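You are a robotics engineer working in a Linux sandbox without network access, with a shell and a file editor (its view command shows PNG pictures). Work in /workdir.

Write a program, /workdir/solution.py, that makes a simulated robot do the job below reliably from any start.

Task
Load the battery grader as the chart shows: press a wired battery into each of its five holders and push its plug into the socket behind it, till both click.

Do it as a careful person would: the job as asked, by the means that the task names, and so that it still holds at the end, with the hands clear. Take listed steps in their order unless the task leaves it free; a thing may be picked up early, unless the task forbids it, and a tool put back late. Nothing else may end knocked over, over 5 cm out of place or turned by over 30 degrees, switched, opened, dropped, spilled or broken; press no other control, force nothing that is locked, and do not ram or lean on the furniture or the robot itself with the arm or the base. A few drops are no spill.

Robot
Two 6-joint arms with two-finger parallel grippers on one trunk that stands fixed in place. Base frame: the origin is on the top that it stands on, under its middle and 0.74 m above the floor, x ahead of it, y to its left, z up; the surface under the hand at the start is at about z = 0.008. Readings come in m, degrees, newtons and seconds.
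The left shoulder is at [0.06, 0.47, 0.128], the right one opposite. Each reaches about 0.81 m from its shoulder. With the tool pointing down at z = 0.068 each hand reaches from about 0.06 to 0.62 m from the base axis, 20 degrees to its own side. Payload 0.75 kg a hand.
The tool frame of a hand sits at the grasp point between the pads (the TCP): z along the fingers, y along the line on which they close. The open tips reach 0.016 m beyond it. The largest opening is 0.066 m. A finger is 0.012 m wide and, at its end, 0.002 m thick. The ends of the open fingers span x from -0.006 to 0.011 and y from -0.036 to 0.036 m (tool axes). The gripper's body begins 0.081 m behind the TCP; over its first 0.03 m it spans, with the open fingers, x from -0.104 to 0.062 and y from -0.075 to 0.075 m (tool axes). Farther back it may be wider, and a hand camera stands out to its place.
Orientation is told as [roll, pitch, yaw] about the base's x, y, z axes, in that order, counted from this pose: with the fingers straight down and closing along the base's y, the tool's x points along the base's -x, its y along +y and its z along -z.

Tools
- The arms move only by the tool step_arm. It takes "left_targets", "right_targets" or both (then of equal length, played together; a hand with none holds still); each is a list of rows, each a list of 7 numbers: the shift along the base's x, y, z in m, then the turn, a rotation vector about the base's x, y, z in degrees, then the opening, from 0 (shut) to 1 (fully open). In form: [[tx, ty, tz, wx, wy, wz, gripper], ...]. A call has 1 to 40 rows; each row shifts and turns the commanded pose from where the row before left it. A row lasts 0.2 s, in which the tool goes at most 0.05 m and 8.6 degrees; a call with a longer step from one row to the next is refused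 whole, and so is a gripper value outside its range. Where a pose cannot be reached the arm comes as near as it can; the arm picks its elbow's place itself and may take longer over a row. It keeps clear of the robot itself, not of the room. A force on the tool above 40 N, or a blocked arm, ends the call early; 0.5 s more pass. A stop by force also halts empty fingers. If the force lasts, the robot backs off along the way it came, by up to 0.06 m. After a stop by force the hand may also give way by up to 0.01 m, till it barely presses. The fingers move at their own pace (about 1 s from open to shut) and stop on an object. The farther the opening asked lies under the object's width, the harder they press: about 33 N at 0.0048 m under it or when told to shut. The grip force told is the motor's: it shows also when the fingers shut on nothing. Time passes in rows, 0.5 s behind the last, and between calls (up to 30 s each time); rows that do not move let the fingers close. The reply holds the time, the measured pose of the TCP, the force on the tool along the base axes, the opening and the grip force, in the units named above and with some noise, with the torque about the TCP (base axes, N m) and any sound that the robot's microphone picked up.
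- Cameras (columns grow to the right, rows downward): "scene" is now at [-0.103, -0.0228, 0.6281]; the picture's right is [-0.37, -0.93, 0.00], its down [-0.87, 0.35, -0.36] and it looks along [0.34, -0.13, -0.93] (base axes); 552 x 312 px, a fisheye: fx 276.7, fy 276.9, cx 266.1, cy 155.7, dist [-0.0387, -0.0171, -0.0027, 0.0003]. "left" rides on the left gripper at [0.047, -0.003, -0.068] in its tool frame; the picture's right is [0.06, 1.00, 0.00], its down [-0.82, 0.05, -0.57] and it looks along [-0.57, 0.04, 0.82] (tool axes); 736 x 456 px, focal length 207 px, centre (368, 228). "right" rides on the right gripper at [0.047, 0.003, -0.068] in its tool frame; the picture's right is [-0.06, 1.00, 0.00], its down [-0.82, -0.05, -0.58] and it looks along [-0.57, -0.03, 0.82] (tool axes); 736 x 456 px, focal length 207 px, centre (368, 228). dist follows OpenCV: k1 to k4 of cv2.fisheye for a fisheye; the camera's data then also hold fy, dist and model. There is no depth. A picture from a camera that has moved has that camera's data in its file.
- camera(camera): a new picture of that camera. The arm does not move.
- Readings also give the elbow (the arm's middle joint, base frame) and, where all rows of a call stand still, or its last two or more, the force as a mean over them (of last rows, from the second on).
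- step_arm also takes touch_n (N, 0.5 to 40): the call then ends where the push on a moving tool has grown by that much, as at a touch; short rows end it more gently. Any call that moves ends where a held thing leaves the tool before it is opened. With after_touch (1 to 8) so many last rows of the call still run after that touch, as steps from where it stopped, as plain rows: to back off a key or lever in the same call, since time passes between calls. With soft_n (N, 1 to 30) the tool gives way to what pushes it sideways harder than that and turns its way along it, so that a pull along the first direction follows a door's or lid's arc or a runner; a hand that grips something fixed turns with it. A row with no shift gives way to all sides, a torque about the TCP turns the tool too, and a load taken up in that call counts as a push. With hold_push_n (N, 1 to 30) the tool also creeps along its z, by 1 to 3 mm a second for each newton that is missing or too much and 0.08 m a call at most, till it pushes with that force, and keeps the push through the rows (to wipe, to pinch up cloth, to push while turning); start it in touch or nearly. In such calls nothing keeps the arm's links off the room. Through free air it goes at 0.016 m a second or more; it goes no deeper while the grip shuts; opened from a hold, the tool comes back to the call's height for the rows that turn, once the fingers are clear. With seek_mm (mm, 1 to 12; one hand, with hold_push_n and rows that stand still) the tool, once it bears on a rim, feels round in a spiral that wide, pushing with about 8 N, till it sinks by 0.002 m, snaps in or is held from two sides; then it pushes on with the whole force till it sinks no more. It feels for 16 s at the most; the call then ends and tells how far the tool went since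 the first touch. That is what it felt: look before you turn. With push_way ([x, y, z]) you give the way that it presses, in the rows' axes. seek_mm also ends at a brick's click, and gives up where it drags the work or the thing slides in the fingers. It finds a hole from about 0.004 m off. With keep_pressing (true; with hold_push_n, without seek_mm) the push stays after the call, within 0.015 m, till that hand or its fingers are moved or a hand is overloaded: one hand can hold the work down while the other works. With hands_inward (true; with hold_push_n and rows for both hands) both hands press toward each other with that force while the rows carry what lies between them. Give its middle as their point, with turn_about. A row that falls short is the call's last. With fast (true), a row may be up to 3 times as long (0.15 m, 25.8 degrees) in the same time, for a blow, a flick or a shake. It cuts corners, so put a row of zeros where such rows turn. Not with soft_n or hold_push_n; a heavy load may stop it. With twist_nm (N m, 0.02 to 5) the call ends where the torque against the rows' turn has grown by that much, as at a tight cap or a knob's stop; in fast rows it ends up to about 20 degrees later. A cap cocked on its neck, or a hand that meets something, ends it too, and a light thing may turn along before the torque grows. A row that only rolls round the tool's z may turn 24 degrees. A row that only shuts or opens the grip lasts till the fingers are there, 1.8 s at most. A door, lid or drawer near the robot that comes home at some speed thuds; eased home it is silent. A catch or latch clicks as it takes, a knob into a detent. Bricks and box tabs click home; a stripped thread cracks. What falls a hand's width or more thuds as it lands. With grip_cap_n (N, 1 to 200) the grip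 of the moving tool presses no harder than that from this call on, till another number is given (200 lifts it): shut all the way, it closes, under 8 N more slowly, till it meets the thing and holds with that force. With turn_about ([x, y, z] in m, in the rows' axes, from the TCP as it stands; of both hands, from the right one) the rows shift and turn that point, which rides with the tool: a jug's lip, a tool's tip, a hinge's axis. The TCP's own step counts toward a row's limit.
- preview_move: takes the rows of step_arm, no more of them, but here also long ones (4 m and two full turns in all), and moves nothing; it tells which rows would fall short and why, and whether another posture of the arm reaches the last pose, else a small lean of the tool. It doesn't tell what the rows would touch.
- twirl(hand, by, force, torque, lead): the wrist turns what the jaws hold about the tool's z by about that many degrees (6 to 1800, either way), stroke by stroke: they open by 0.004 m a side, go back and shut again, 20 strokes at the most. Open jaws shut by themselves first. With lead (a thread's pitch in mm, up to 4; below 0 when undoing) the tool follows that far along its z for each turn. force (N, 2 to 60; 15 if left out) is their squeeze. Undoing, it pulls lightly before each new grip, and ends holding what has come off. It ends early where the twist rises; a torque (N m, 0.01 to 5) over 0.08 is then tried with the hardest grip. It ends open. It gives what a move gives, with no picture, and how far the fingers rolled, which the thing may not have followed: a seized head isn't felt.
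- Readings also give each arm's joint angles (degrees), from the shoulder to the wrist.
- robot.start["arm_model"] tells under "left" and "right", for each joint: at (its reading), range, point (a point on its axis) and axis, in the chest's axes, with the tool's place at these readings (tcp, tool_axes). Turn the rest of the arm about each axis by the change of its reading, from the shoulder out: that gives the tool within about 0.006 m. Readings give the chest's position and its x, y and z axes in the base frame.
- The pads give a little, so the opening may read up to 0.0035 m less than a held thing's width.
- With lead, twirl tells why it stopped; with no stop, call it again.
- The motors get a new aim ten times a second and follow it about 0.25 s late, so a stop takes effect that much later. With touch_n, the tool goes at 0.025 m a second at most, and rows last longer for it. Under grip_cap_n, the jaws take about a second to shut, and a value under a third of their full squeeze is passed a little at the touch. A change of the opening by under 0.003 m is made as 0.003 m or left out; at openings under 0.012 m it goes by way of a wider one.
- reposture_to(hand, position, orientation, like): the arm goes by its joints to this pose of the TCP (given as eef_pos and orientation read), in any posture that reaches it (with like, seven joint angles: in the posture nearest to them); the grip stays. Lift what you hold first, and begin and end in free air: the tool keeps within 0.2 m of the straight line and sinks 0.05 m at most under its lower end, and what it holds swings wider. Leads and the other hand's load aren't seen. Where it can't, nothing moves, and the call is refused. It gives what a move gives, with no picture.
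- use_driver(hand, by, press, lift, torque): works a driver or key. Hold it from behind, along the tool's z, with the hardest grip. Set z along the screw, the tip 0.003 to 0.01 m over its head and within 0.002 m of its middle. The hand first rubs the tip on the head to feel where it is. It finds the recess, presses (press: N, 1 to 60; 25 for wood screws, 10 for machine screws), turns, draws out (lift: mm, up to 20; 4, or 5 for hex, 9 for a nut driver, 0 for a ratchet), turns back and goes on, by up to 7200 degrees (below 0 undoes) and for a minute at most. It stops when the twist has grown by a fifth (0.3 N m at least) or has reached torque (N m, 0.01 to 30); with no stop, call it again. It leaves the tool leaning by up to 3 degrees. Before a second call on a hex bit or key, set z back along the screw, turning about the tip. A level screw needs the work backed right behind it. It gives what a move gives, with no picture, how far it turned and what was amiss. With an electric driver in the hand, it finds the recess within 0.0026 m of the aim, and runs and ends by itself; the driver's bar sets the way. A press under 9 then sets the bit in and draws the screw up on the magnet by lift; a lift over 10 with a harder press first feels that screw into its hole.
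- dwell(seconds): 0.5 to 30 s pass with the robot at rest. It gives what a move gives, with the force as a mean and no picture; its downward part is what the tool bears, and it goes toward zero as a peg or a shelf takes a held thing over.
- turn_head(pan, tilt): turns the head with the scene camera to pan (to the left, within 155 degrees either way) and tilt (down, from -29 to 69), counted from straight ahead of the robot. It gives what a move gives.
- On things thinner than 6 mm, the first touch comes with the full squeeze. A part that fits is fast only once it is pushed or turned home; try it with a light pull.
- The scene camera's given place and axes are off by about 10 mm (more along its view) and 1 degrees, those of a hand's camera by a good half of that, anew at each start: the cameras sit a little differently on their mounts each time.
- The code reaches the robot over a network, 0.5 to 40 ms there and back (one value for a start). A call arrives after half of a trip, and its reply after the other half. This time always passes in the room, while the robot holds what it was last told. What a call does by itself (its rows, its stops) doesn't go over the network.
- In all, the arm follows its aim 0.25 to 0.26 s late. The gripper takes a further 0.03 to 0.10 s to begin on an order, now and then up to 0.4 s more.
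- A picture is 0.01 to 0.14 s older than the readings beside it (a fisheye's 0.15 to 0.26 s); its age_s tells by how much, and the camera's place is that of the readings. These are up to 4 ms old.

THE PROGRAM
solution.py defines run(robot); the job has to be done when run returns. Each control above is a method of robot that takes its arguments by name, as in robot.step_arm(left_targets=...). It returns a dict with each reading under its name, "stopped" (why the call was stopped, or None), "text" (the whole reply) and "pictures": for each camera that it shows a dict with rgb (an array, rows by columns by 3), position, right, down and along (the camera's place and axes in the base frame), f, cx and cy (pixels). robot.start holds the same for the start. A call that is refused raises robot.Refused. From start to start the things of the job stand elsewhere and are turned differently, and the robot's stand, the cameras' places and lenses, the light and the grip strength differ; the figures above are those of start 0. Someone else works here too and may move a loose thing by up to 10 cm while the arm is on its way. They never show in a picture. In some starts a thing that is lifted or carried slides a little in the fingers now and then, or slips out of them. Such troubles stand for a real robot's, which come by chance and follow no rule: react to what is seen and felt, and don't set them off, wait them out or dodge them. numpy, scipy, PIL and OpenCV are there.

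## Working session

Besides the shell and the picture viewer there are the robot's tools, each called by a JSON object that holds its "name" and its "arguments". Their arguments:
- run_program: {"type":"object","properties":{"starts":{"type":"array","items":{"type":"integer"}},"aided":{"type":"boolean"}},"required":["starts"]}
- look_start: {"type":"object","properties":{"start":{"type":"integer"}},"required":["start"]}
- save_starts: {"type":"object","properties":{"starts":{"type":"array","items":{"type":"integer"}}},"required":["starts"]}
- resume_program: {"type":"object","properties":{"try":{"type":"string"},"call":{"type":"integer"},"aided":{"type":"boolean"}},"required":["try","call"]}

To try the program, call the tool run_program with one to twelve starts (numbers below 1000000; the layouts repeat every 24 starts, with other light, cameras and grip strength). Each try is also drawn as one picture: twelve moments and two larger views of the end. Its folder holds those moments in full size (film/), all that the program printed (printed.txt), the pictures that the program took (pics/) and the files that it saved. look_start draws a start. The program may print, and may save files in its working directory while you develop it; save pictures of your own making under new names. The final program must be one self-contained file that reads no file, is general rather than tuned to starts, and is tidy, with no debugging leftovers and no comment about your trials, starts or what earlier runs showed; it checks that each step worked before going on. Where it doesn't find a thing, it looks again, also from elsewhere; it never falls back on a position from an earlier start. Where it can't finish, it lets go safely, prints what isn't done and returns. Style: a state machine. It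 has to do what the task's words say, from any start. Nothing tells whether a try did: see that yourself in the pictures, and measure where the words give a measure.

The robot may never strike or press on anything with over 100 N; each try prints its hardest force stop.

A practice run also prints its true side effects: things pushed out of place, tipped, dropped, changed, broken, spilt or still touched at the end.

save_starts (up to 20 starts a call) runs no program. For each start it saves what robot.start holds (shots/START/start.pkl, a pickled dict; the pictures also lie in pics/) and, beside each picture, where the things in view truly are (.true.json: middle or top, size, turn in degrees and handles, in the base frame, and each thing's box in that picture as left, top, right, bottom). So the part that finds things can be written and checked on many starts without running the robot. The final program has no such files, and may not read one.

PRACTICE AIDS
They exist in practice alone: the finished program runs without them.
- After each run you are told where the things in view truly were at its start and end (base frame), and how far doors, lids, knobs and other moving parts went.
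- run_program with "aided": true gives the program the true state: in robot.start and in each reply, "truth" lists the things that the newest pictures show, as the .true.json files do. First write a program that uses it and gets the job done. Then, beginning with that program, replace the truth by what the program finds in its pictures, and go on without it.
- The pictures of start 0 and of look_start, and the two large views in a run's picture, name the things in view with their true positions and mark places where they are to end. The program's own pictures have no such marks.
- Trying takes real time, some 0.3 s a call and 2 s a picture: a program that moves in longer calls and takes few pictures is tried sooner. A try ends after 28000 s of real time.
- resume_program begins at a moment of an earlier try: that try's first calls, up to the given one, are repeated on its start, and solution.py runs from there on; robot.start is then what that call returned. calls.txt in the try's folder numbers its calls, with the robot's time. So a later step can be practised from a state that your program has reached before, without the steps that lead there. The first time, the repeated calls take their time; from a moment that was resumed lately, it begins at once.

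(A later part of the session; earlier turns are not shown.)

```bash
cd /workdir && cat src/c_arm.py
```

```text
# ---------------------------------------------------------------------------- arms

STIFFNESS = np.array([85.0, 240.0, 125.0, 65.0, 115.0, 30.0])  # of the joints, in N m per radian
BLOCKED_N, FIRM_N = 16, 22


def sounds_in(reply):
    return re.findall(r"heard: (.*)", reply.get("text", ""))


class Chain:
    """The kinematics of an arm, in the base frame."""

    def __init__(self, model, chest):
        self.used = [i for i, (low, high) in enumerate(model["range"]) if high > low]
        self.axes = unit(np.array(model["axis"])[self.used]) @ chest[:3, :3].T
        self.points = apply(chest, np.array(model["point"])[self.used])
        self.zero = np.array(model["at"])[self.used] * DEG
        self.limits = np.array(model["range"])[self.used] * DEG
        turn = Rotation.from_matrix(np.array(model["tool_axes"]).T).as_matrix()
        self.tool = chest @ pose(turn, model["tcp"])
        self.shoulder = self.points[1]
        self.wrist = apply(inv(self.tool), self.points[4])
        self.length = np.linalg.norm(np.diff(self.points[[1, 2, 4]], axis=0), axis=1).sum()

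    def forward(self, joints, point=None):
        """The tool's pose, and how each joint nudges it (or a point of it)."""
        frame, axes, points = np.eye(4), [], []
        for axis, place, angle in zip(self.axes, self.points, joints - self.zero):
            axes.append(frame[:3, :3] @ axis)
            points.append(apply(frame, place))
            turn = rot(axis * angle)
            frame = frame @ pose(turn, place - turn @ place)
        frame = frame @ self.tool
        point = frame[:3, 3] if point is None else apply(frame, point)
        return frame, np.hstack([axes, np.cross(axes, point - np.array(points))]).T

    def inverse(self, target, joints):
        """The joint angles for a tool pose in the posture of `joints`, or None."""
        for _ in range(30):
            frame, jacobian = self.forward(joints)
            miss = between(frame, target)
            if np.abs(miss).max() < 2e-5:
                return joints
            step = np.linalg.solve(jacobian.T @ jacobian + 1e-6 * np.eye(6), jacobian.T @ miss)
            joints = joints + step / max(1, np.abs(step).max() / 0.4)
        return None

    def solve(self, target):
        """The joint angles for a tool pose in the arm's usual posture, or None."""
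        if self.stretch(target) > 1:
            return None
        joints = self.zero.copy()
        was, goal = (apply(frame, self.wrist) - self.points[0] for frame in (self.tool, target))
        joints[0] += wrap(np.arctan2(goal[1], goal[0]) - np.arctan2(was[1], was[0])) * self.axes[0][2]
        frame, jacobian = self.forward(joints)
        was, goal = frame[:, 1], target[:, 1]
        joints[5] += (np.arctan2(goal[1], goal[0]) - np.arctan2(was[1], was[0])) * np.sign(jacobian[2, 5])
        joints = self.inverse(target, wrap(joints))
        return None if joints is None else wrap(joints)

    def stretch(self, frame):
        """How much of the arm's length the tool pose takes."""
        return np.linalg.norm(apply(frame, self.wrist) - self.shoulder) / self.length

    def allows(self, joints, margin=3 * DEG):
        return bool(np.all((joints > self.limits[:, 0] + margin) & (joints < self.limits[:, 1] - margin)))

    def is_supple(self, joints):
        """Whether the wrist has room to turn the tool some way about every axis."""
        return joints[4] > 15 * DEG and self.allows(joints, np.array([0, 0, 0, 12, 0, 12]) * DEG / np.sin(joints[4]))


class Slack:
    """How far each joint rests behind its aim: its sag, plus or minus its friction. A Kalman filter."""

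    def __init__(self):
        self.state = np.c_[np.zeros(6), (0.28, 0.6, 0.42, 0.2, 0.12, 0.15)] * DEG
        self.doubt = np.tile(np.diag(np.square((1.0 * DEG, 0.1 * DEG))), (6, 1, 1))

    def lead(self, way):
        return self.state[:, 0] + way * self.state[:, 1]

    def rest(self, joints, aims):
        """Where the joints come to rest for each of these aims, for a few likely frictions."""
        friction = self.state[:, 1] + np.array([-0.07, 0, 0.07])[:, None, None] * DEG
        return np.clip(joints, aims - self.state[:, 0] - friction, aims - self.state[:, 0] + friction)

    def learn(self, lag, moved, travel):
        """Take in the lag after a move in free air; `travel` is the largest turn of a joint."""
        self.doubt += np.diag(np.square((0.02 * DEG + 0.05 * travel, 0.01 * DEG + 0.002 * min(travel, 0.4))))
        for joint, (sag, friction) in enumerate(self.state):
            stuck = abs(moved[joint]) < 0.025 * DEG
            slope = np.array([1, np.sign(lag[joint] - sag if stuck else moved[joint])])
            surprise = lag[joint] + stuck * slope[1] * 0.1 * DEG - slope @ (sag, friction)
            if stuck and surprise * slope[1] < 0:
                continue
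            spread = self.doubt[joint] @ slope
            gain = spread / (slope @ spread + (0.12 * DEG) ** 2)
            self.state[joint] += gain * surprise
            self.doubt[joint] -= np.outer(gain, spread)
        self.state[:, 1] = np.clip(self.state[:, 1], 0.08 * DEG, 1.3 * DEG)


class Hand:
    """An arm with its gripper and camera, moved and read in the world frame.

    The readings are off by the joints' zero errors and by the camera's mount. These and the
    robot's place are estimated from every picture of the grader, by a Kalman filter.
    """

    def __init__(self, robot, side):
        self.robot, self.side, self.reply = robot, side, robot.start
        start = robot.start
        chest = pose(Rotation.from_matrix(np.array(start["chest axes"]).T).as_matrix(), start["chest position"])
        self.chain = Chain(start["arm_model"][side], chest)
        self.command, self.opening = self.reading(), FULL_OPENING
        self.mount = inv(self.reading()) @ View(start["pictures"][side]).told
        self.stand = np.eye(4)
        self.zeros = np.zeros(6)
        self.trim = np.eye(4)
        self.doubt = np.diag(np.square(np.r_[np.array([0.5, 0.5, 0.6, 2.5, 2.5, 3.0]) * DEG,
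                                             3 * DEG, 0.03, 0.03, 1 * MM, [0.5 * DEG] * 3]))
        self.slack = Slack()
        self.sounds = []

    # Readings.

    def value(self, name):
        return self.reply[f"{self.side}_{name}"]

    def reading(self):
        turn = Rotation.from_euler("xyz", self.value("orientation"), degrees=True).as_matrix()
        return pose(turn @ np.diag([-1.0, 1.0, -1.0]), self.value("eef_pos"))

    def joints(self):
        """The joint angles, to the finer steps of the tool's reading."""
        coarse = np.array(self.value("joint angles"))[self.chain.used] * DEG
        frame, jacobian = self.chain.forward(coarse)
        weights = np.array([1 / (0.1 * DEG)] * 3 + [1 / (0.15 * MM)] * 3)
        rows = np.vstack([jacobian * weights[:, None], np.eye(6) / (0.1 * DEG)])
        miss = np.r_[between(frame, self.reading()) * weights, np.zeros(6)]
        return coarse + np.linalg.lstsq(rows, miss, rcond=None)[0]

    def clicked(self):
        return any(word in sound for sound in self.sounds for word in ("snap", "click"))

    def force(self):
        return self.stand[:3, :3] @ self.value("force")

    def tool(self):
        """Where the tool truly is."""
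        return self.stand @ self.chain.forward(self.joints() + self.zeros)[0] @ self.trim

    def tip(self):
        return apply(self.tool(), TIP)

    def joints_for(self, target):
        """The joint readings at which the tool truly is at target, or None."""
        joints = self.chain.solve(inv(self.stand) @ target @ inv(self.trim))
        if joints is None or not self.chain.allows(joints - self.zeros):
            return None
        return joints - self.zeros

    def stretch(self, target):
        return self.chain.stretch(inv(self.stand) @ target @ inv(self.trim))

    def leaning(self, target, place=None):
        """A world pose, leant about a place or its fingertips as far toward the shoulder as the arm's length demands."""
        place = apply(target, TIP) if place is None else np.array(place)
        axis = unit(np.cross((0, 0, 1), apply(self.stand, self.chain.shoulder) - place))
        leant = [pose(turn, place - turn @ place) @ target for turn in map(rot, np.outer(np.arange(0, 42, 3) * DEG, axis))]
        return next((tool for tool in leant if self.stretch(tool) < 0.95), leant[-1])

    # Pictures.

    def look(self):
        reply = self.robot.camera(camera=self.side)
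        self.sounds += sounds_in(reply)
        view = View(reply["pictures"][self.side])
        view.camera = self.tool() @ self.mount
        view.cover = finger_cover(view, self.mount, self.value("width"))
        return view

    def look_from(self, station, place):
        """A picture of a place from a world pose, or from as near to it as the arm's length allows; None if it can't go."""
        target = self.leaning(station, place)
        target = shifted(target, z=apply(station, TIP)[2] - apply(target, TIP)[2])
        if not (self.reaches(target) and self.move(target)):
            return None
        view = self.look()
        self.find_grader(view)
        return view

    def find_mount(self, view):
        """Find the camera's place on the hand from the open fingers. True if that worked."""
        outline = finger_outline(self.value("width"))
        spread = [0.5 * DEG] * 3 + [0.008] * 3
        shifts = 0.007 * (np.indices((3, 3, 3)).reshape(3, -1).T - 1)
        fits = [Fit(view, outline, self.mount, pose(None, shift), spread, (16, 8, 4, 2, 2), TIP)
                for shift in shifts]
        best = max(fits, key=lambda fit: fit.count)
        if best.count >= 46:
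            self.mount = inv(best.pose) @ self.mount
        return best.count >= 46

    def find_grader(self, view, guess=None, reaches=(6, 3, 2)):
        """Correct the hand's pose by the grader in a picture. True if it was seen well enough."""
        camera = view.camera if guess is None else guess
        spread = np.r_[[1 * DEG] * 3, [3 * MM] * 3] * (1 if guess is None else 4)
        fit = Fit(view, grader_outline, camera, np.eye(4), spread, reaches, camera[:3, 3])
        if fit.count < 25:
            return False
        view.camera = inv(fit.pose) @ camera
        self._learn(view.camera, np.linalg.inv(fit.information))
        return True

    def _learn(self, camera, noise):
        joints = self.joints()
        noise = noise + np.diag(np.square([0.25 * DEG] * 3 + [0.8 * MM] * 3))
        self.trim = np.eye(4)
        turn = self.stand[:3, :3]
        frame, jacobian = self.chain.forward(joints + self.zeros, self.mount[:3, 3])
        tool = self.stand @ frame
        expected = tool @ self.mount
        slopes = np.zeros((6, 13))
        slopes[:, :6] = np.vstack([turn @ jacobian[:3], turn @ jacobian[3:]])
        slopes[:, 6] = np.r_[0, 0, 1, np.cross((0, 0, 1), expected[:3, 3] - self.stand[:3, 3])]
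        slopes[3:, 7:10] = np.eye(3)
        lever = expected[:3, 3] - apply(tool, TIP)
        slopes[:, 10:] = np.vstack([tool[:3, :3], np.cross(tool[:3, :3].T, lever).T])
        gain = self.doubt @ slopes.T @ np.linalg.inv(slopes @ self.doubt @ slopes.T + noise)
        change = gain @ between(expected, camera)
        self.doubt = self.doubt - gain @ slopes @ self.doubt
        self.zeros = self.zeros + change[:6]
        self.stand = nudged(self.stand, np.r_[0, 0, change[6:10]])
        self.mount = pose(rot(change[10:]), TIP - rot(change[10:]) @ TIP) @ self.mount
        self.trim = inv(self.tool()) @ camera @ inv(self.mount)

    # Moves.

    def grip_value(self):
        return float(np.clip(self.opening / FULL_OPENING, 0, 1))

    def rows(self, frames, pace):
        """Rows that take the commanded pose through frames, `pace` m a row at the most."""
        rows, last = [], self.command
        grip = self.grip_value()
        for frame in frames:
            step = between(last, frame)
            count = int(np.ceil(max(1, np.linalg.norm(step[3:]) / pace, np.linalg.norm(step[:3]) / (8.4 * DEG))))
            rows += [[*map(float, step[3:] / count), *map(float, step[:3] / count / DEG), grip]] * count
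            last = frame
        return rows

    def send(self, frames, pace=0.048):
        """Command the tool through base frames. False if it was stopped or fell short."""
        rows = self.rows(frames, pace)
        for first in range(0, len(rows), 40):
            self.reply = self.robot.step_arm(**{f"{self.side}_targets": rows[first:first + 40]})
            self.sounds += sounds_in(self.reply)
            if self.reply["stopped"] or "out of reach" in self.reply["text"]:
                self.command = self.reading()
                return False
        self.command = frames[-1]
        return True

    def path(self, targets, pace):
        """Joint readings, a row apart, on straight lines through world poses; None if out of reach."""
        path, last = [], self.joints()
        for target in targets:
            joints = self.joints_for(target)
            if joints is None:
                return None
            frames = [self.chain.forward(last + t * (joints - last))[0] for t in np.linspace(0, 1, 5)]
            turn = max(np.linalg.norm(between(a, b)[:3]) for a, b in zip(frames, frames[1:]))
            start, shift = frames[0][:3, 3], frames[-1][:3, 3] - frames[0][:3, 3]
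            count = int(max(np.linalg.norm(shift) / pace, 4 * turn / (7 * DEG))) + 1
            for t in np.arange(1, count + 1) / count:
                curved = last + t * (joints - last)
                straight = self.chain.inverse(pose(self.chain.forward(curved)[0][:3, :3], start + t * shift), curved)
                path.append(curved if straight is None else straight)
            last = joints
        return path

    def can_link(self, targets):
        """Whether the joints lead through these world poses without a flip."""
        last = None
        for target in targets:
            joints = self.joints_for(target) if self.stretch(target) < 0.965 else None
            if joints is None or not self.chain.is_supple(joints) or last is not None and np.abs(joints - last).max() > 150 * DEG:
                return False
            last = joints
        return True

    def reaches(self, *targets):
        """Whether the arm can go through these world poses from where it is."""
        path = self.path(targets, 0.1) if max(map(self.stretch, targets)) < 0.97 else None
        if path is None:
            return False
        keep = np.unique(np.linspace(len(path) - 1, 0, 36).round().astype(int))
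        frames = [self.command] + [self.chain.forward(path[i])[0] for i in keep]
        steps = [between(a, b) for a, b in zip(frames, frames[1:])]
        rows = [[*map(float, step[3:]), *map(float, step[:3] / DEG), self.grip_value()] for step in steps]
        try:
            return "every row is in reach" in self.robot.preview_move(**{f"{self.side}_targets": rows})["text"]
        except self.robot.Refused:
            return False

    def follow(self, path):
        """Take the joints along a path, leading each by its lag, and come to rest."""
        before = last = self.joints()
        frames, way = [], np.zeros(6)
        for joints in path:
            way = np.where(np.abs(joints - last) > 0.02 * DEG, np.sign(joints - last), way)
            aim = joints + self.slack.lead(way)
            frames.append(self.chain.forward(aim)[0])
            last = joints
        if not self.send(frames + frames[-1:] * (1 if len(path) == 1 else 2)):
            return False
        return self._came_to_rest(aim, before, way if len(path) > 1 else None)

    def _came_to_rest(self, aim, before, way=None):
        """Learn from the lag that a move has left. False if something is in the hand's way."""
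        if np.linalg.norm(self.force()) > BLOCKED_N:
            return False
        now = self.joints()
        self.slack.learn(aim - now, now - before if way is None else way, np.abs(now - before).max())
        return True

    def move(self, *targets, pace=0.04):
        """Take the tool through world poses in free air. False if that didn't work."""
        path = self.path(targets, pace)
        return path is not None and self.follow(path)

    def withdraw(self, step, pace=0.04):
        """Shift the tool by a world step, or as nearly so as the arm can."""
        target = shifted(self.tool(), *step)
        if self.is_twisted() or not self.can_link([self.tool(), target]):
            self.send([self.stepped(self.command, step)], pace)
        else:
            self.move(target, pace=pace)

    def is_twisted(self):
        """Whether the wrist has flipped or a joint is at its end."""
        return self.joints()[4] < 0 or not self.chain.allows(self.joints())

    def untwist(self, target):
        """Go by the joints to a world pose, in the arm's usual posture."""
        joints = self.joints_for(target)
        frame, like = self.chain.forward(joints)[0], np.zeros(7)
        like[self.chain.used] = joints / DEG
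        orientation = Rotation.from_matrix(frame[:3, :3] * (-1, 1, -1)).as_euler("xyz", degrees=True)
        self.reply = self.robot.reposture_to(hand=self.side, position=frame[:3, 3].tolist(), orientation=orientation.tolist(),
                                             like=like.tolist())
        self.command = frame

    def off_line(self, target, point, way):
        """How far a point of the tool is short of a world pose, and how it misses the line that leads there."""
        miss = apply(target, point) - apply(self.tool(), point)
        return miss @ way, miss - (miss @ way) * way

    def stepped(self, command, step):
        return shifted(command, *(self.stand[:3, :3].T @ step))

    def approach(self, target, point, way, run_up):
        """Bring a point of the tool to a world pose along a straight line. False if that didn't work.

        The run-up takes up the joints' friction, and the small steps after it turn no joint back.
        """
        for _ in range(3):
            if not all(self.move(shifted(target, *(-back * way)), pace=0.015) for back in (run_up + 0.008, run_up)):
                return False
            for _ in range(12):
                short, aside = self.off_line(target, point, way)
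                size = np.linalg.norm(aside)
                if short < 0.8 * MM:
                    break
                step = min(short, 2 * MM) * way + (size / 2 if size < 1.5 * MM else min(size, 2 * MM)) * unit(aside)
                if not self.send([self.stepped(self.command, step)] * 2):
                    return False
            if short < 2 * MM and size < 1.2 * MM:
                return True
        return short < 2 * MM and size < 2.5 * MM

    def press(self, target, point, way, forces, entered=np.inf, stay=False):
        """Push a point of the tool along `way` to a world pose, with one force after the other. True at a click.

        The arm is far softer in some directions than in others. So it aims only a little ahead,
        and the force comes from leading each joint by the torque that it has to give. The robot
        takes a long lead for a blocked arm, which only makes that push brief.
        A click is followed by one last, firm push. It does not push firmly while more than `entered` short.
        """
        command, aimed = self.command, self.off_line(target, point, way)[0]
        self.sounds.clear()
        for force in forces:
            clicked = self.clicked()
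            force = FIRM_N * way if clicked else force
            short, aside = self.off_line(target, point, way)
            if short > entered and force @ way >= FIRM_N and not clicked:
                break
            step = aimed - np.clip(short - 1.5 * MM, 0, max(aimed, 0))
            command, aimed = self.stepped(command, step * way + 0.4 * aside * (force @ way < 2)), aimed - step
            joints = self.joints()
            aim = self.chain.inverse(command, joints)
            torques = self.chain.forward(joints, point)[1][3:].T @ self.stand[:3, :3].T @ force
            if aim is None:
                break
            sent = self.send([self.chain.forward(aim + torques / STIFFNESS)[0]] * 2)
            TRAIL.append(trail(self, target, point, way, force))
            if clicked or not sent and "blocked" not in str(self.reply["stopped"]):
                break
        if not stay:
            self.relax()
        return self.clicked()

    def relax(self):
        """Stop pushing, and stay."""
        self.send([self.chain.forward(self.joints() + self.slack.lead(0))[0]] * 2, 0.015)

    def creep(self, target):
        """Bring the fingertips closer to those of a world pose by a pure shift, which jitters least."""
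        before = self.joints()
        aim = self.chain.inverse(self.command, before)
        slopes = self.stand[:3, :3] @ self.chain.forward(before, TIP)[1].reshape(2, 3, 6)
        per_shift = np.linalg.inv(self.chain.forward(before)[1])[:, 3:]
        turn = between(self.tool(), target)[:3]
        miss = apply(target, TIP) - self.tip()
        shift = self.stand[:3, :3].T @ miss
        for size in (4 * MM, 1.5 * MM, 0.5 * MM, 0.15 * MM):
            shifts = shift + size * GRID
            moved = self.slack.rest(before, aim + shifts @ per_shift.T) - before
            cost = (np.sum((moved @ slopes[1].T - miss) ** 2, axis=-1)
                    + np.sum((0.03 * (moved @ slopes[0].T - turn)) ** 2, axis=-1)).mean(axis=0)
            shift = shifts[np.argmin(cost)]
        return self.send([shifted(self.command, *shift)] * 2) and self._came_to_rest(aim + per_shift @ shift, before)

    def settle(self, target, tolerance, tries):
        """Move to a world pose and correct until the fingertips are there. False if they aren't near."""
        miss = np.inf
        for enough in [tolerance] * (tries - 1) + [2 * tolerance] * 3:
            if not (self.creep(target) if miss < 3 * MM else self.move(target, pace=0.015)):
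                return False
            miss = np.linalg.norm(self.tip() - apply(target, TIP))
            if miss < enough:
                break
        return miss < 3 * tolerance

    def grip(self, opening):
        self.opening = opening
        self.send([self.command])
```

```bash
cd /workdir && sed -n 1,420p src/e_job.py
```

```text
# ---------------------------------------------------------------------------- the job

State = Enum("State", "FIND_GRADER CALIBRATE PLAN SURVEY INSPECT CHOOSE FETCH PICK_CELL CARRY_CELL PRESS_CELL CHECK_CELL "
                      "FIND_PLUG RELAY ROLL_CELL PICK_PLUG CARRY_PLUG TOUCH_PANEL PUSH_PLUG CHECK_PLUG MEND FINISH")
SIDES = {"left": 1, "right": -1}
CHANNELS = (0, 1, 4, 3, 2)
TRIES = 10
TRAVEL_Z = 0.16
LIFT = 0.19
LANE = 0.035
CELL_HOLD = (0.002, 0, -0.003)
CELL_GRIP, PLUG_GRIP = (0.014, 0.021), (0.009, 0.012)
# Forces of the pushes. A battery that does not click is slid to and fro, off the holder's end walls; a plug is rocked.
CELL_FORCES = np.array([(ahead, 0, -down) for down, ahead in (
    (0, 0), (0, 0), (3, 0), (7, 0), (11, 0), (15, 0), (20, 0), (16, 12), (21, 12), (16, -12), (21, -12), (25, 0), (31, 0))])
TOUCH_FORCES = np.outer((0, 0, 0, 0, 1, 2, 3), AHEAD)
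PLUG_FORCES = np.vstack([np.outer((0, 0, 1, 3, 6, 10, 13, 16, 19, 22), AHEAD),
                         (22, 0, -5), (22, 0, 5), (28, 0, 0), (22, 5, 0), (22, -5, 0), (34, 0, 0)])
RESEATING_FORCES = np.outer((0, 3, 7, 11, 15, 19, 23, 27), DOWN)
# The battery's way down: how far behind and over its seat it is, and its pitch in degrees.
LAYING = ((0.055, 0.18, 15), (0.055, 0.15, 15), (0.028, 0.125, 15), (0.003, 0.085, 10), (-0.003, 0.045, 0), (0, 0.025, 0))
# The plug's way to its socket: its x, how far aside it is, its height, and its yaw and pitch in degrees.
PLUGGING = ((0.142, 0, 0.08, 0, 15), (0.125, 0.008, 0.078, -20, 15), (0.082, 0.008, 0.07, -20, 5), (0.078, 0, 0.04, 0, 0))
# The fingertips' way that lays down a battery which hangs by its lead: how far ahead and how high they are.
TOWING = ((0, 0.235), (0, 0.2), (0.06, 0.165), (0.125, 0.1), (0.18, 0.04), (0.205, 0.025), (0.24, 0.022))
# Where to look at a place from: the fingertips' x and y from it and their height, yaw and tilt in degrees.
HIGH = ((0.10, 0.05, 0.15, 0, 10), (0.05, -0.05, 0.15, 0, 5))
STEEP = ((0.0, -0.04, 0.11, 0, 5), (0.045, 0, 0.11, 0, -5), (0.0, 0.04, 0.11, 0, 5))
OVERHEAD = ((0.04, -0.015, 0.11, 0, -5), (0.04, 0.015, 0.11, 0, -5))
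SLANT = ((-0.06, -0.025, 0.12, 22, 20), (-0.07, 0, 0.14, 0, 12), (-0.06, 0.025, 0.12, -22, 20))


class Setback(Exception):
    """A step that did not work."""


def need(condition, trouble):
    if not condition:
        raise Setback(trouble)


def squared(held):
    """A held thing's pose in the tool frame, once the pads have centred and squared it."""
    x = unit(held[:3, 0] * (1, 0, 1))
    y = np.array([0, np.sign(held[1, 1]), 0])
    return pose(np.stack([x, y, np.cross(x, y)], axis=1), held[:3, 3] * (1, 0, 1))


def plug_hold(plug, angles):
    """The deepest hold on a plug, in its frame, that keeps the gripper clear; None if there is none."""
    plug = shifted(plug, z=sinking(apply(plug, PLUG_CORNERS)))
    holds = (tip_pose((x * MM, 0, z * MM), *angles) for z, x in product((-4.5, -3, -1.5, 0), (9, 7)))
    return next((hold for hold in holds if is_clear(plug @ hold, 0.021) and is_clear(drawn_back(plug @ hold, 0.02), 0.03)), None)


def plug_grasps(plug):
    """The ways to take a plug so that it can be pushed home, the best first: its pose, either side up, and the tool's angles on it."""
    ways = []
    for face, *angles in product((plug, rolled(plug, np.pi)), (0, 15, -15, 28, -28), (30, 38, 22, 45), (0, 9, -9)):
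        lean = np.arccos(-(face @ tip_pose((0, 0, 0), *np.multiply(angles, DEG)))[2, 2]) / DEG
        hold = plug_hold(face, np.multiply(angles, DEG)) if lean < 72 else None
        if hold is not None:
            cost = np.abs(np.subtract(angles, (0, 30, 0))) @ (0.12, 0.2, 0.25) + max(lean - 55, 0) / 5 + apply(hold, TIP)[2] / MM
            ways.append((cost, face, np.multiply(angles, DEG)))
    return [way[1:] for way in sorted(ways, key=lambda way: way[0])]


def pinches(hand, piece, plugged):
    """The tool poses that pinch a piece of lead and keep the gripper clear, the best first."""
    place = piece[:3, 3] + (0, 0, sinking(piece[None, :3, 3] - (0, 0, 1.5 * MM)))
    pitch = np.clip(np.arcsin(piece[2, 0]), -15 * DEG, 40 * DEG)
    for tilt, roll in product((pitch, pitch + 20 * DEG, 0), (0, 25 * DEG, -25 * DEG)):
        tools = (drawn_back(hand.leaning(tip_pose(place, heading(piece), tilt, roll)), -depth * MM) for depth in (5, 3, 1.3))
        tool = next((tool for tool in tools if is_clear(tool, 0.014, plugged) and is_clear(drawn_back(tool, 0.02), 0.02)), None)
        if tool is not None:
            yield tool


def can_carry(hand, tools):
    """Whether a shut hand can go on from a grasp, the first of these tool poses, and is clear once it has lifted off."""
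    return hand.can_link(tools) and all(is_clear(tool, 0.012) for tool in tools[2:])


class Battery:
    """A battery: where the survey saw it and, once it is inspected, its pose and its lead."""

    def __init__(self, spot, side):
        self.spot, self.side = spot, side
        self.inspected = self.towed = False
        self.pose = self.lead = self.pieces = None

    def tail(self):
        """Where its lead ends, in its own frame."""
        return apply(inv(self.pose), self.lead[-1])

    def curled(self):
        """Whether its plug lies anywhere but straight ahead of it, or did before it was towed."""
        return self.towed or np.linalg.norm(self.tail()[:2] - (0.17, 0)) > 0.035

    def tucked(self):
        """Whether its lead runs back so close to it that the holder would trap the lead."""
        x, y, z = apply(inv(self.pose), self.lead[3:]).T
        return np.any((np.abs(x) < CELL_HALF - 0.005) & (np.hypot(y, z) < 0.015) & (z < 0.004))

    def lies_under(self, other):
        """Whether lifting this one would drag the other: of two crossed leads, the shorter arm is on top."""
        for one, two, lead_low in ((self, other, True), (other, self, False)):
            local = apply(inv(two.pose), one.lead[2:])
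            over = (np.abs(local[:, 0]) < CELL_HALF) & (np.abs(local[:, 1]) < CELL_R / 2)
            if over.any():
                return (local[over, 2].mean() < CELL_R / 2) == lead_low
        gaps = np.linalg.norm(self.lead[:, None, :2] - other.lead[:, :2], axis=2)
        mine, theirs = np.unravel_index(np.argmin(gaps), gaps.shape)
        return gaps.min() < 0.005 and theirs < mine


class Job:
    """The state machine: each state's method does one step, checks it, and names the next state."""

    def __init__(self, robot):
        self.robot = robot
        self.hands = {side: Hand(robot, side) for side in SIDES}
        self.hand = self.hands["left"]
        self.scene_fix = None
        self.loose, self.seated = [], {}
        self.plugged, self.clicked, self.checked = set(), set(), set()
        self.battery = self.channel = self.plug = self.lead = self.views = self.held = self.mending = None
        self.goal, self.failures, self.bad_spots, self.towed_to = "setup", Counter(), [], []
        self.touches = 0

    # Getting about.

    def rise(self, hand, height=TRAVEL_Z):
        if hand.tip()[2] < height - 0.02:
            hand.withdraw((hand.tip()[2] - height) * DOWN)

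    def park(self, hand):
        """Take a hand out of the other's way and out of the scene camera's view."""
        place = apply(hand.stand, (0.28, 0.47 * SIDES[hand.side], 0.2))
        if np.linalg.norm(hand.tip() - place) > 0.03 or hand.is_twisted():
            self.rise(hand)
            hand.opening = FULL_OPENING
            if hand.is_twisted() or not hand.move(tip_pose(place)):
                with suppress(self.robot.Refused):
                    hand.untwist(tip_pose(place))

    def take(self, hand):
        """Go on with this hand."""
        for other in self.hands.values():
            if other is not hand or other.is_twisted():
                self.park(other)
        self.hand = hand

    def hands_for(self, thing):
        """Both hands, the one that is nearer to a thing first."""
        return sorted(self.hands.values(), key=lambda hand: hand.stretch(tip_pose(thing[:3, 3])))

    def come_near(self, hand, tool, opening, onward):
        """Bring a hand close to a grasp, if it can reach that and go on from there."""
        self.take(hand)
        self.rise(hand, 0.13)
        before = drawn_back(tool, 0.02)
        above = shifted(before, z=max(0.03, 0.12 - apply(before, TIP)[2]))
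        hand.opening = opening
        if not hand.reaches(above, tool, *onward):
            return False
        need(hand.move(above, shifted(before, z=0.015)) and hand.move(before, pace=0.015), "the hand's way is blocked")
        return True

    def pinch_lead(self, hands, pieces, routes):
        """Pinch the first piece of a lead at which there is room and reach, lift it, and give a route to carry it along."""
        for (length, piece), hand in product(pieces, hands):
            for tool in pinches(hand, piece, self.plugged):
                leant = (list(map(hand.leaning, route)) for route in routes(tool, length))
                route = next((route for route in leant if can_carry(hand, [tool] + route)), None)
                if route is not None and self.come_near(hand, tool, 0.02, route):
                    note("pinch", round(length, 3), pp(piece), (tool_angles(tool) / DEG).round(), (tool_angles(route[-1]) / DEG).round())
                    hand.find_grader(hand.look())
                    hand.opening = 0.015
                    need(hand.settle(drawn_back(tool, 0.005), 1.5 * MM, 4), "the fingers do not get to the lead")
                    hand.send([hand.stepped(hand.command, 0.008 * tool[:3, 2])] * 2)
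                    hand.grip(0)
                    need(hand.move(route[0], pace=0.012), "the lead is caught")
                    return route[1:]
        raise Setback("there is no room for the fingers at the lead")

    def holds(self, widths):
        return self.hand.opening == 0 and widths[0] < self.hand.value("width") < widths[1]

    def take_hold(self, tool, widths):
        """Move the open fingers around a thing, and shut them on its sides."""
        self.hand.settle(tool, 1 * MM, 4)
        need(np.linalg.norm(self.hand.tip() - apply(tool, TIP)) < 0.005, "the fingers do not get around it")
        self.hand.grip(0)
        need(self.holds(widths), "the fingers do not have it by its sides")

    def press_home(self, forces):
        """Push on from where the hand is. True at a click."""
        way = unit(forces[-1])
        self.hand.relax()
        return self.hand.press(shifted(self.hand.tool(), *(0.005 * way)), TIP, way, forces)

    def lead_clings(self):
        """Whether a lead hangs at a fingertip: then it shows there however far the fingers are opened."""
        hand, tips = self.hand, np.ones(2, bool)
        for opening in (0.026, 0.046, FULL_OPENING):
            if tips.any() and is_clear(hand.tool(), opening):
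                hand.grip(opening)
                view = hand.look()
                around = TIP + 2 * MM * GRID + np.outer((1, -1), (0, opening / 2, 0))[:, None]
                tips &= read_at(view, lead_odds(view), apply(hand.tool(), around)).max(axis=1) > 0.3
                note("clings", read_at(view, lead_odds(view), apply(hand.tool(), around)).max(axis=1))
        return tips.any()

    def release(self, opening):
        """Open the fingers and draw back. A pinched lead that clings to one of them is wiped off on the other."""
        hand, pinched = self.hand, self.hand.value("width") < 0.004
        hand.grip(opening)
        hand.withdraw(-0.03 * hand.tool()[:3, 2], pace=0.015)
        for _ in range(4):
            if not (pinched and self.lead_clings()):
                break
            hand.grip(0)
            hand.grip(opening)

    # Looking.

    def scene(self, pan):
        """A picture of the scene camera, with the camera's place as the robot tells it."""
        self.robot.turn_head(pan=pan, tilt=68)
        view = View(self.robot.camera(camera="scene")["pictures"]["scene"])
        view.camera = view.told
        return view

    def look_at(self, place, stations):
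        """Pictures of a place from those of the stations that the hand gets to."""
        self.rise(self.hand, 0.13)
        self.hand.opening = FULL_OPENING
        views = [self.hand.look_from(tip_pose((place[0] + x, place[1] + y, z), yaw * DEG, tilt * DEG), place)
                 for x, y, z, yaw, tilt in stations]
        return [view for view in views if view is not None]

    def new_spots(self, view, known):
        """The loose batteries in a picture that are not among the known ones."""
        taken = known + [seat_pose(channel) for channel in self.seated]
        cells = find_cells(view, (-0.08, 0), (0.33, 0.66), 2 * MM)
        return [cell for cell in cells if abs(apply(inv(self.hand.stand), cell[:3, 3])[1]) < 0.6
                and all(np.any(np.abs(apply(inv(other), cell[:3, 3])[:2]) > (0.035, 0.016)) for other in taken)]

    def see_cell(self, view, guess, radius, heights):
        """The pose of the battery that lies nearest to a guess, or None."""
        fits = []
        for height in heights:
            cells = find_cells(view, guess[:2, 3], (radius + 0.04,) * 2, 1.5 * MM, height)
            if cells:
                cell = min(cells, key=lambda cell: distance(cell, guess))
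                cell = cell if cell[:3, 0] @ guess[:3, 0] > 0 else reversed_pose(cell)
                spread = [1e-4, (3 if height < 0.015 else 12) * DEG, 10 * DEG, 0.005, 0.005, 0.005]
                fits.append(Fit(view, cell_outline, view.camera, cell, spread, (8, 5, 3, 2)))
        best = max(fits, key=lambda fit: fit.count, default=None)
        return best.pose if best and best.count >= 25 else None

    def follow_lead(self, views, cell, rivals=()):
        """The traces of a battery's lead. Adds pictures while in doubt."""
        for index in (4, 18, None):
            traces = trace_own_lead(views, cell, rivals, thorough=len(views) > 5)
            lead, score = traces[0]
            unseen = sum(view.shows(lead) for view in views) < 2
            note("lead", len(views), round(score, 2), unseen.sum(), apply(inv(cell), lead[-1]).round(3))
            if index is None or score > 0.2 and unseen.sum() < 3:
                return traces
            views += self.look_at(lead[unseen].mean(axis=0) if unseen.sum() >= 3 and score > 0 else lead[index], STEEP)

    def see_held_cell(self):
        """Find how the battery now lies in the hand."""
        hand = self.hand
        need(self.holds(CELL_GRIP), "the battery has slipped out")
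        view = hand.look()
        hand.find_grader(view)
        spread = [1e-4, 3 * DEG, 1.5 * DEG, 0.005, 0.001, 0.003]
        fits = [Fit(view, cell_outline, hand.mount, self.held @ pose(None, (x, 0, 0)), spread, (12, 6, 3, 2))
                for x in (0, -0.008, 0.008)]
        fit = max(fits, key=lambda fit: fit.count)
        note("held cell", pp(inv(self.held) @ fit.pose), [f.count for f in fits])
        need(fit.count >= 25, "the battery is not seen between the fingers")
        self.held = fit.pose

    def see_held_plug(self):
        """A fit of the plug in the hand."""
        hand = self.hand
        need(self.holds(PLUG_GRIP), "the plug has slipped out")
        view = hand.look()
        hand.find_grader(view)
        fit = fit_held_plug(view, hand.mount, self.held)
        note("held plug", pp(inv(self.held) @ fit.pose), np.bincount(fit.matched[:, 9].astype(int), minlength=5), "at", pp(inv(socket_pose(self.channel)) @ hand.tool() @ fit.pose))
        keep("held", hand.tool() @ fit.pose, [view])
        need(fit.count >= 9, "the plug is not seen between the fingers")
        return fit

    # Setting up.

    def find_grader(self):
        for hand in self.hands.values():
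            self.park(hand)
        for pan in (0, 20, -20):
            view = self.scene(pan)
            row = find_holder_row(view, (0.28, 0), (0.3, 0.4))
            if row is not None:
                self.scene_fix = righted(view.told, row) @ inv(view.told)
                for hand in self.hands.values():
                    hand.stand = inv(flat_pose((*row[0], 0), row[1]))
                return State.CALIBRATE
        raise Setback("the grader is not in sight")

    def calibrate(self):
        for hand in self.hands.values():
            side = SIDES[hand.side]
            self.take(hand)
            pictures = [View(self.robot.start["pictures"][hand.side])]
            for x, y, z in ((0.0, 0.10, 0.18), (-0.04, 0.06, 0.21), (0.035, 0.13, 0.20), (-0.08, 0.08, 0.24)):
                hand.move(tip_pose((x, side * y, z)))
                pictures.append(hand.look())
                if not any(hand.find_mount(view) for view in pictures):
                    continue
                view = pictures[-1]
                view.camera = hand.tool() @ hand.mount
                row = find_holder_row(view, (0, 0), (0.12, 0.25))
                if row is not None and hand.find_grader(view, righted(view.camera, row), (8, 5, 3, 2)):
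                    break
            else:
                raise Setback(f"the {hand.side} camera does not find the grader")
            for place, yaw, tilt in (((0.02, 0.12, 0.08), -0.5, 0.3), ((0, 0.10, 0.06), 0, 0), ((0.06, 0.08, 0.06), 0, 0.6)):
                if hand.move(tip_pose(np.multiply(place, (1, side, 1)), side * yaw, tilt)):
                    hand.find_grader(hand.look(), reaches=(12, 6, 3, 2))
        return State.PLAN

    def plan(self):
        """Batteries come first, then the plugs, those of curled leads first and from the top down, and last a look at each channel."""
        self.held = None
        channels = [channel for channel in CHANNELS if channel in self.seated and self.failures[channel] < TRIES]
        unplugged = [channel for channel in channels if channel not in self.plugged]
        unchecked = [channel for channel in channels if channel not in self.checked]
        if len(self.seated) < len(CHANNELS) and self.failures["battery"] < 2 * TRIES:
            self.goal, self.checked = "battery", set()
            return State.SURVEY
        if unplugged:
            stack = {channel: (index + 1) * battery.curled() for index, (channel, battery) in enumerate(self.seated.items())}
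            self.goal = min(unplugged, key=lambda channel: (self.failures[channel] // 3, -stack[channel]))
            self.checked = set()
        elif unchecked:
            self.goal = min(unchecked)
        else:
            return State.FINISH
        return State.CHECK_CELL

    # The batteries.

    def survey(self):
        """Find the loose batteries; what is known of one that has not moved is kept."""
        for hand in self.hands.values():
            self.park(hand)
        spots = []
        for pan in (0, 35, -35):
            if len(spots) + len(self.seated) < len(CHANNELS):
                view = self.scene(pan)
                view.camera = self.scene_fix @ view.told
                spots += self.new_spots(view, spots)
        for side, x, y in [(side, x, y) for side in SIDES for x in (-0.1, 0.1) for y in (0.1, 0.35)]:
            if not spots or self.failures["battery"] > 2 and len(spots) + len(self.seated) < len(CHANNELS):
                self.take(self.hands[side])
                for view in self.look_at((x, SIDES[side] * y, 0), ((0, 0, 0.22, 0, 0),)):
                    spots += self.new_spots(view, spots)
        need(spots, "no loose battery is in sight")
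        self.loose = [next((known for known in self.loose if distance(known.spot, spot) < 0.005
                            and abs(known.spot[:3, 0] @ spot[:3, 0]) > 0.99), Battery(spot, self.hands_for(spot)[0].side)) for spot in spots]
        return State.INSPECT

    def inspect(self):
        """Find each new battery's pose, the end from which its lead leaves, and the lead."""
        for battery in sorted(self.loose, key=lambda battery: battery.spot[1, 3]):
            if battery.inspected:
                continue
            self.take(self.hands[battery.side])
            heights = (CELL_R, 0.025, TOP_Z + CELL_R) if ground(battery.spot[:3, 3], 0.04) else (CELL_R,)
            views = self.look_at(battery.spot[:3, 3], HIGH + STEEP)
            cells = (self.see_cell(view, battery.spot, 0.05, heights) for view in views[::-1])
            cell = next((cell for cell in cells if cell is not None), None)
            if cell is None or any(distance(cell, seat_pose(channel)) < 0.008 for channel in self.seated):
                continue
            ends = cell, reversed_pose(cell)
            odds = [root_odds(views, end) for end in ends]
            note("cell", pp(cell), np.round(odds, 2))
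            if max(odds) > max(min(odds), 0) + 0.15:
                battery.pose = ends[np.argmax(odds)]
                battery.lead, score = self.follow_lead(views, battery.pose)[0]
                battery.pieces, battery.inspected = lone_pieces(views, battery.lead), score > 0.15
                battery.towed = any(distance(cell, spot) < 0.05 for spot in self.towed_to)
                keep("table", battery.pose, views)
        return State.CHOOSE

    def holders_for_curled(self, batteries, free):
        """The holders from which curled leads put their plugs on the most open ground and do not cross, for each such battery."""
        def cost(battery, channel):
            place = apply(seat_pose(channel), battery.tail())
            crowd = sum(ground(place, margin) > PLATE_Z for margin in (0.01, 0.02, 0.03, 0.04, 0.05))
            return crowd + 3 * self.failures["holder", channel]

        curled = sorted(filter(Battery.curled, batteries), key=lambda battery: -battery.tail()[1])[:len(free)]
        holders = []
        for battery in curled:
            holders.append(min((channel for channel in free if channel not in holders), key=lambda channel: cost(battery, channel)))
        return dict(zip(curled, sorted(holders)))

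    def troubles_at(self, battery):
        return sum(distance(battery.pose, spot) < 0.02 for spot in self.bad_spots)

    def choose(self):
        """Choose the next battery and its holder: from the top down, from the middle out, curled leads last."""
        known = [battery for battery in self.loose if battery.lead is not None]
```

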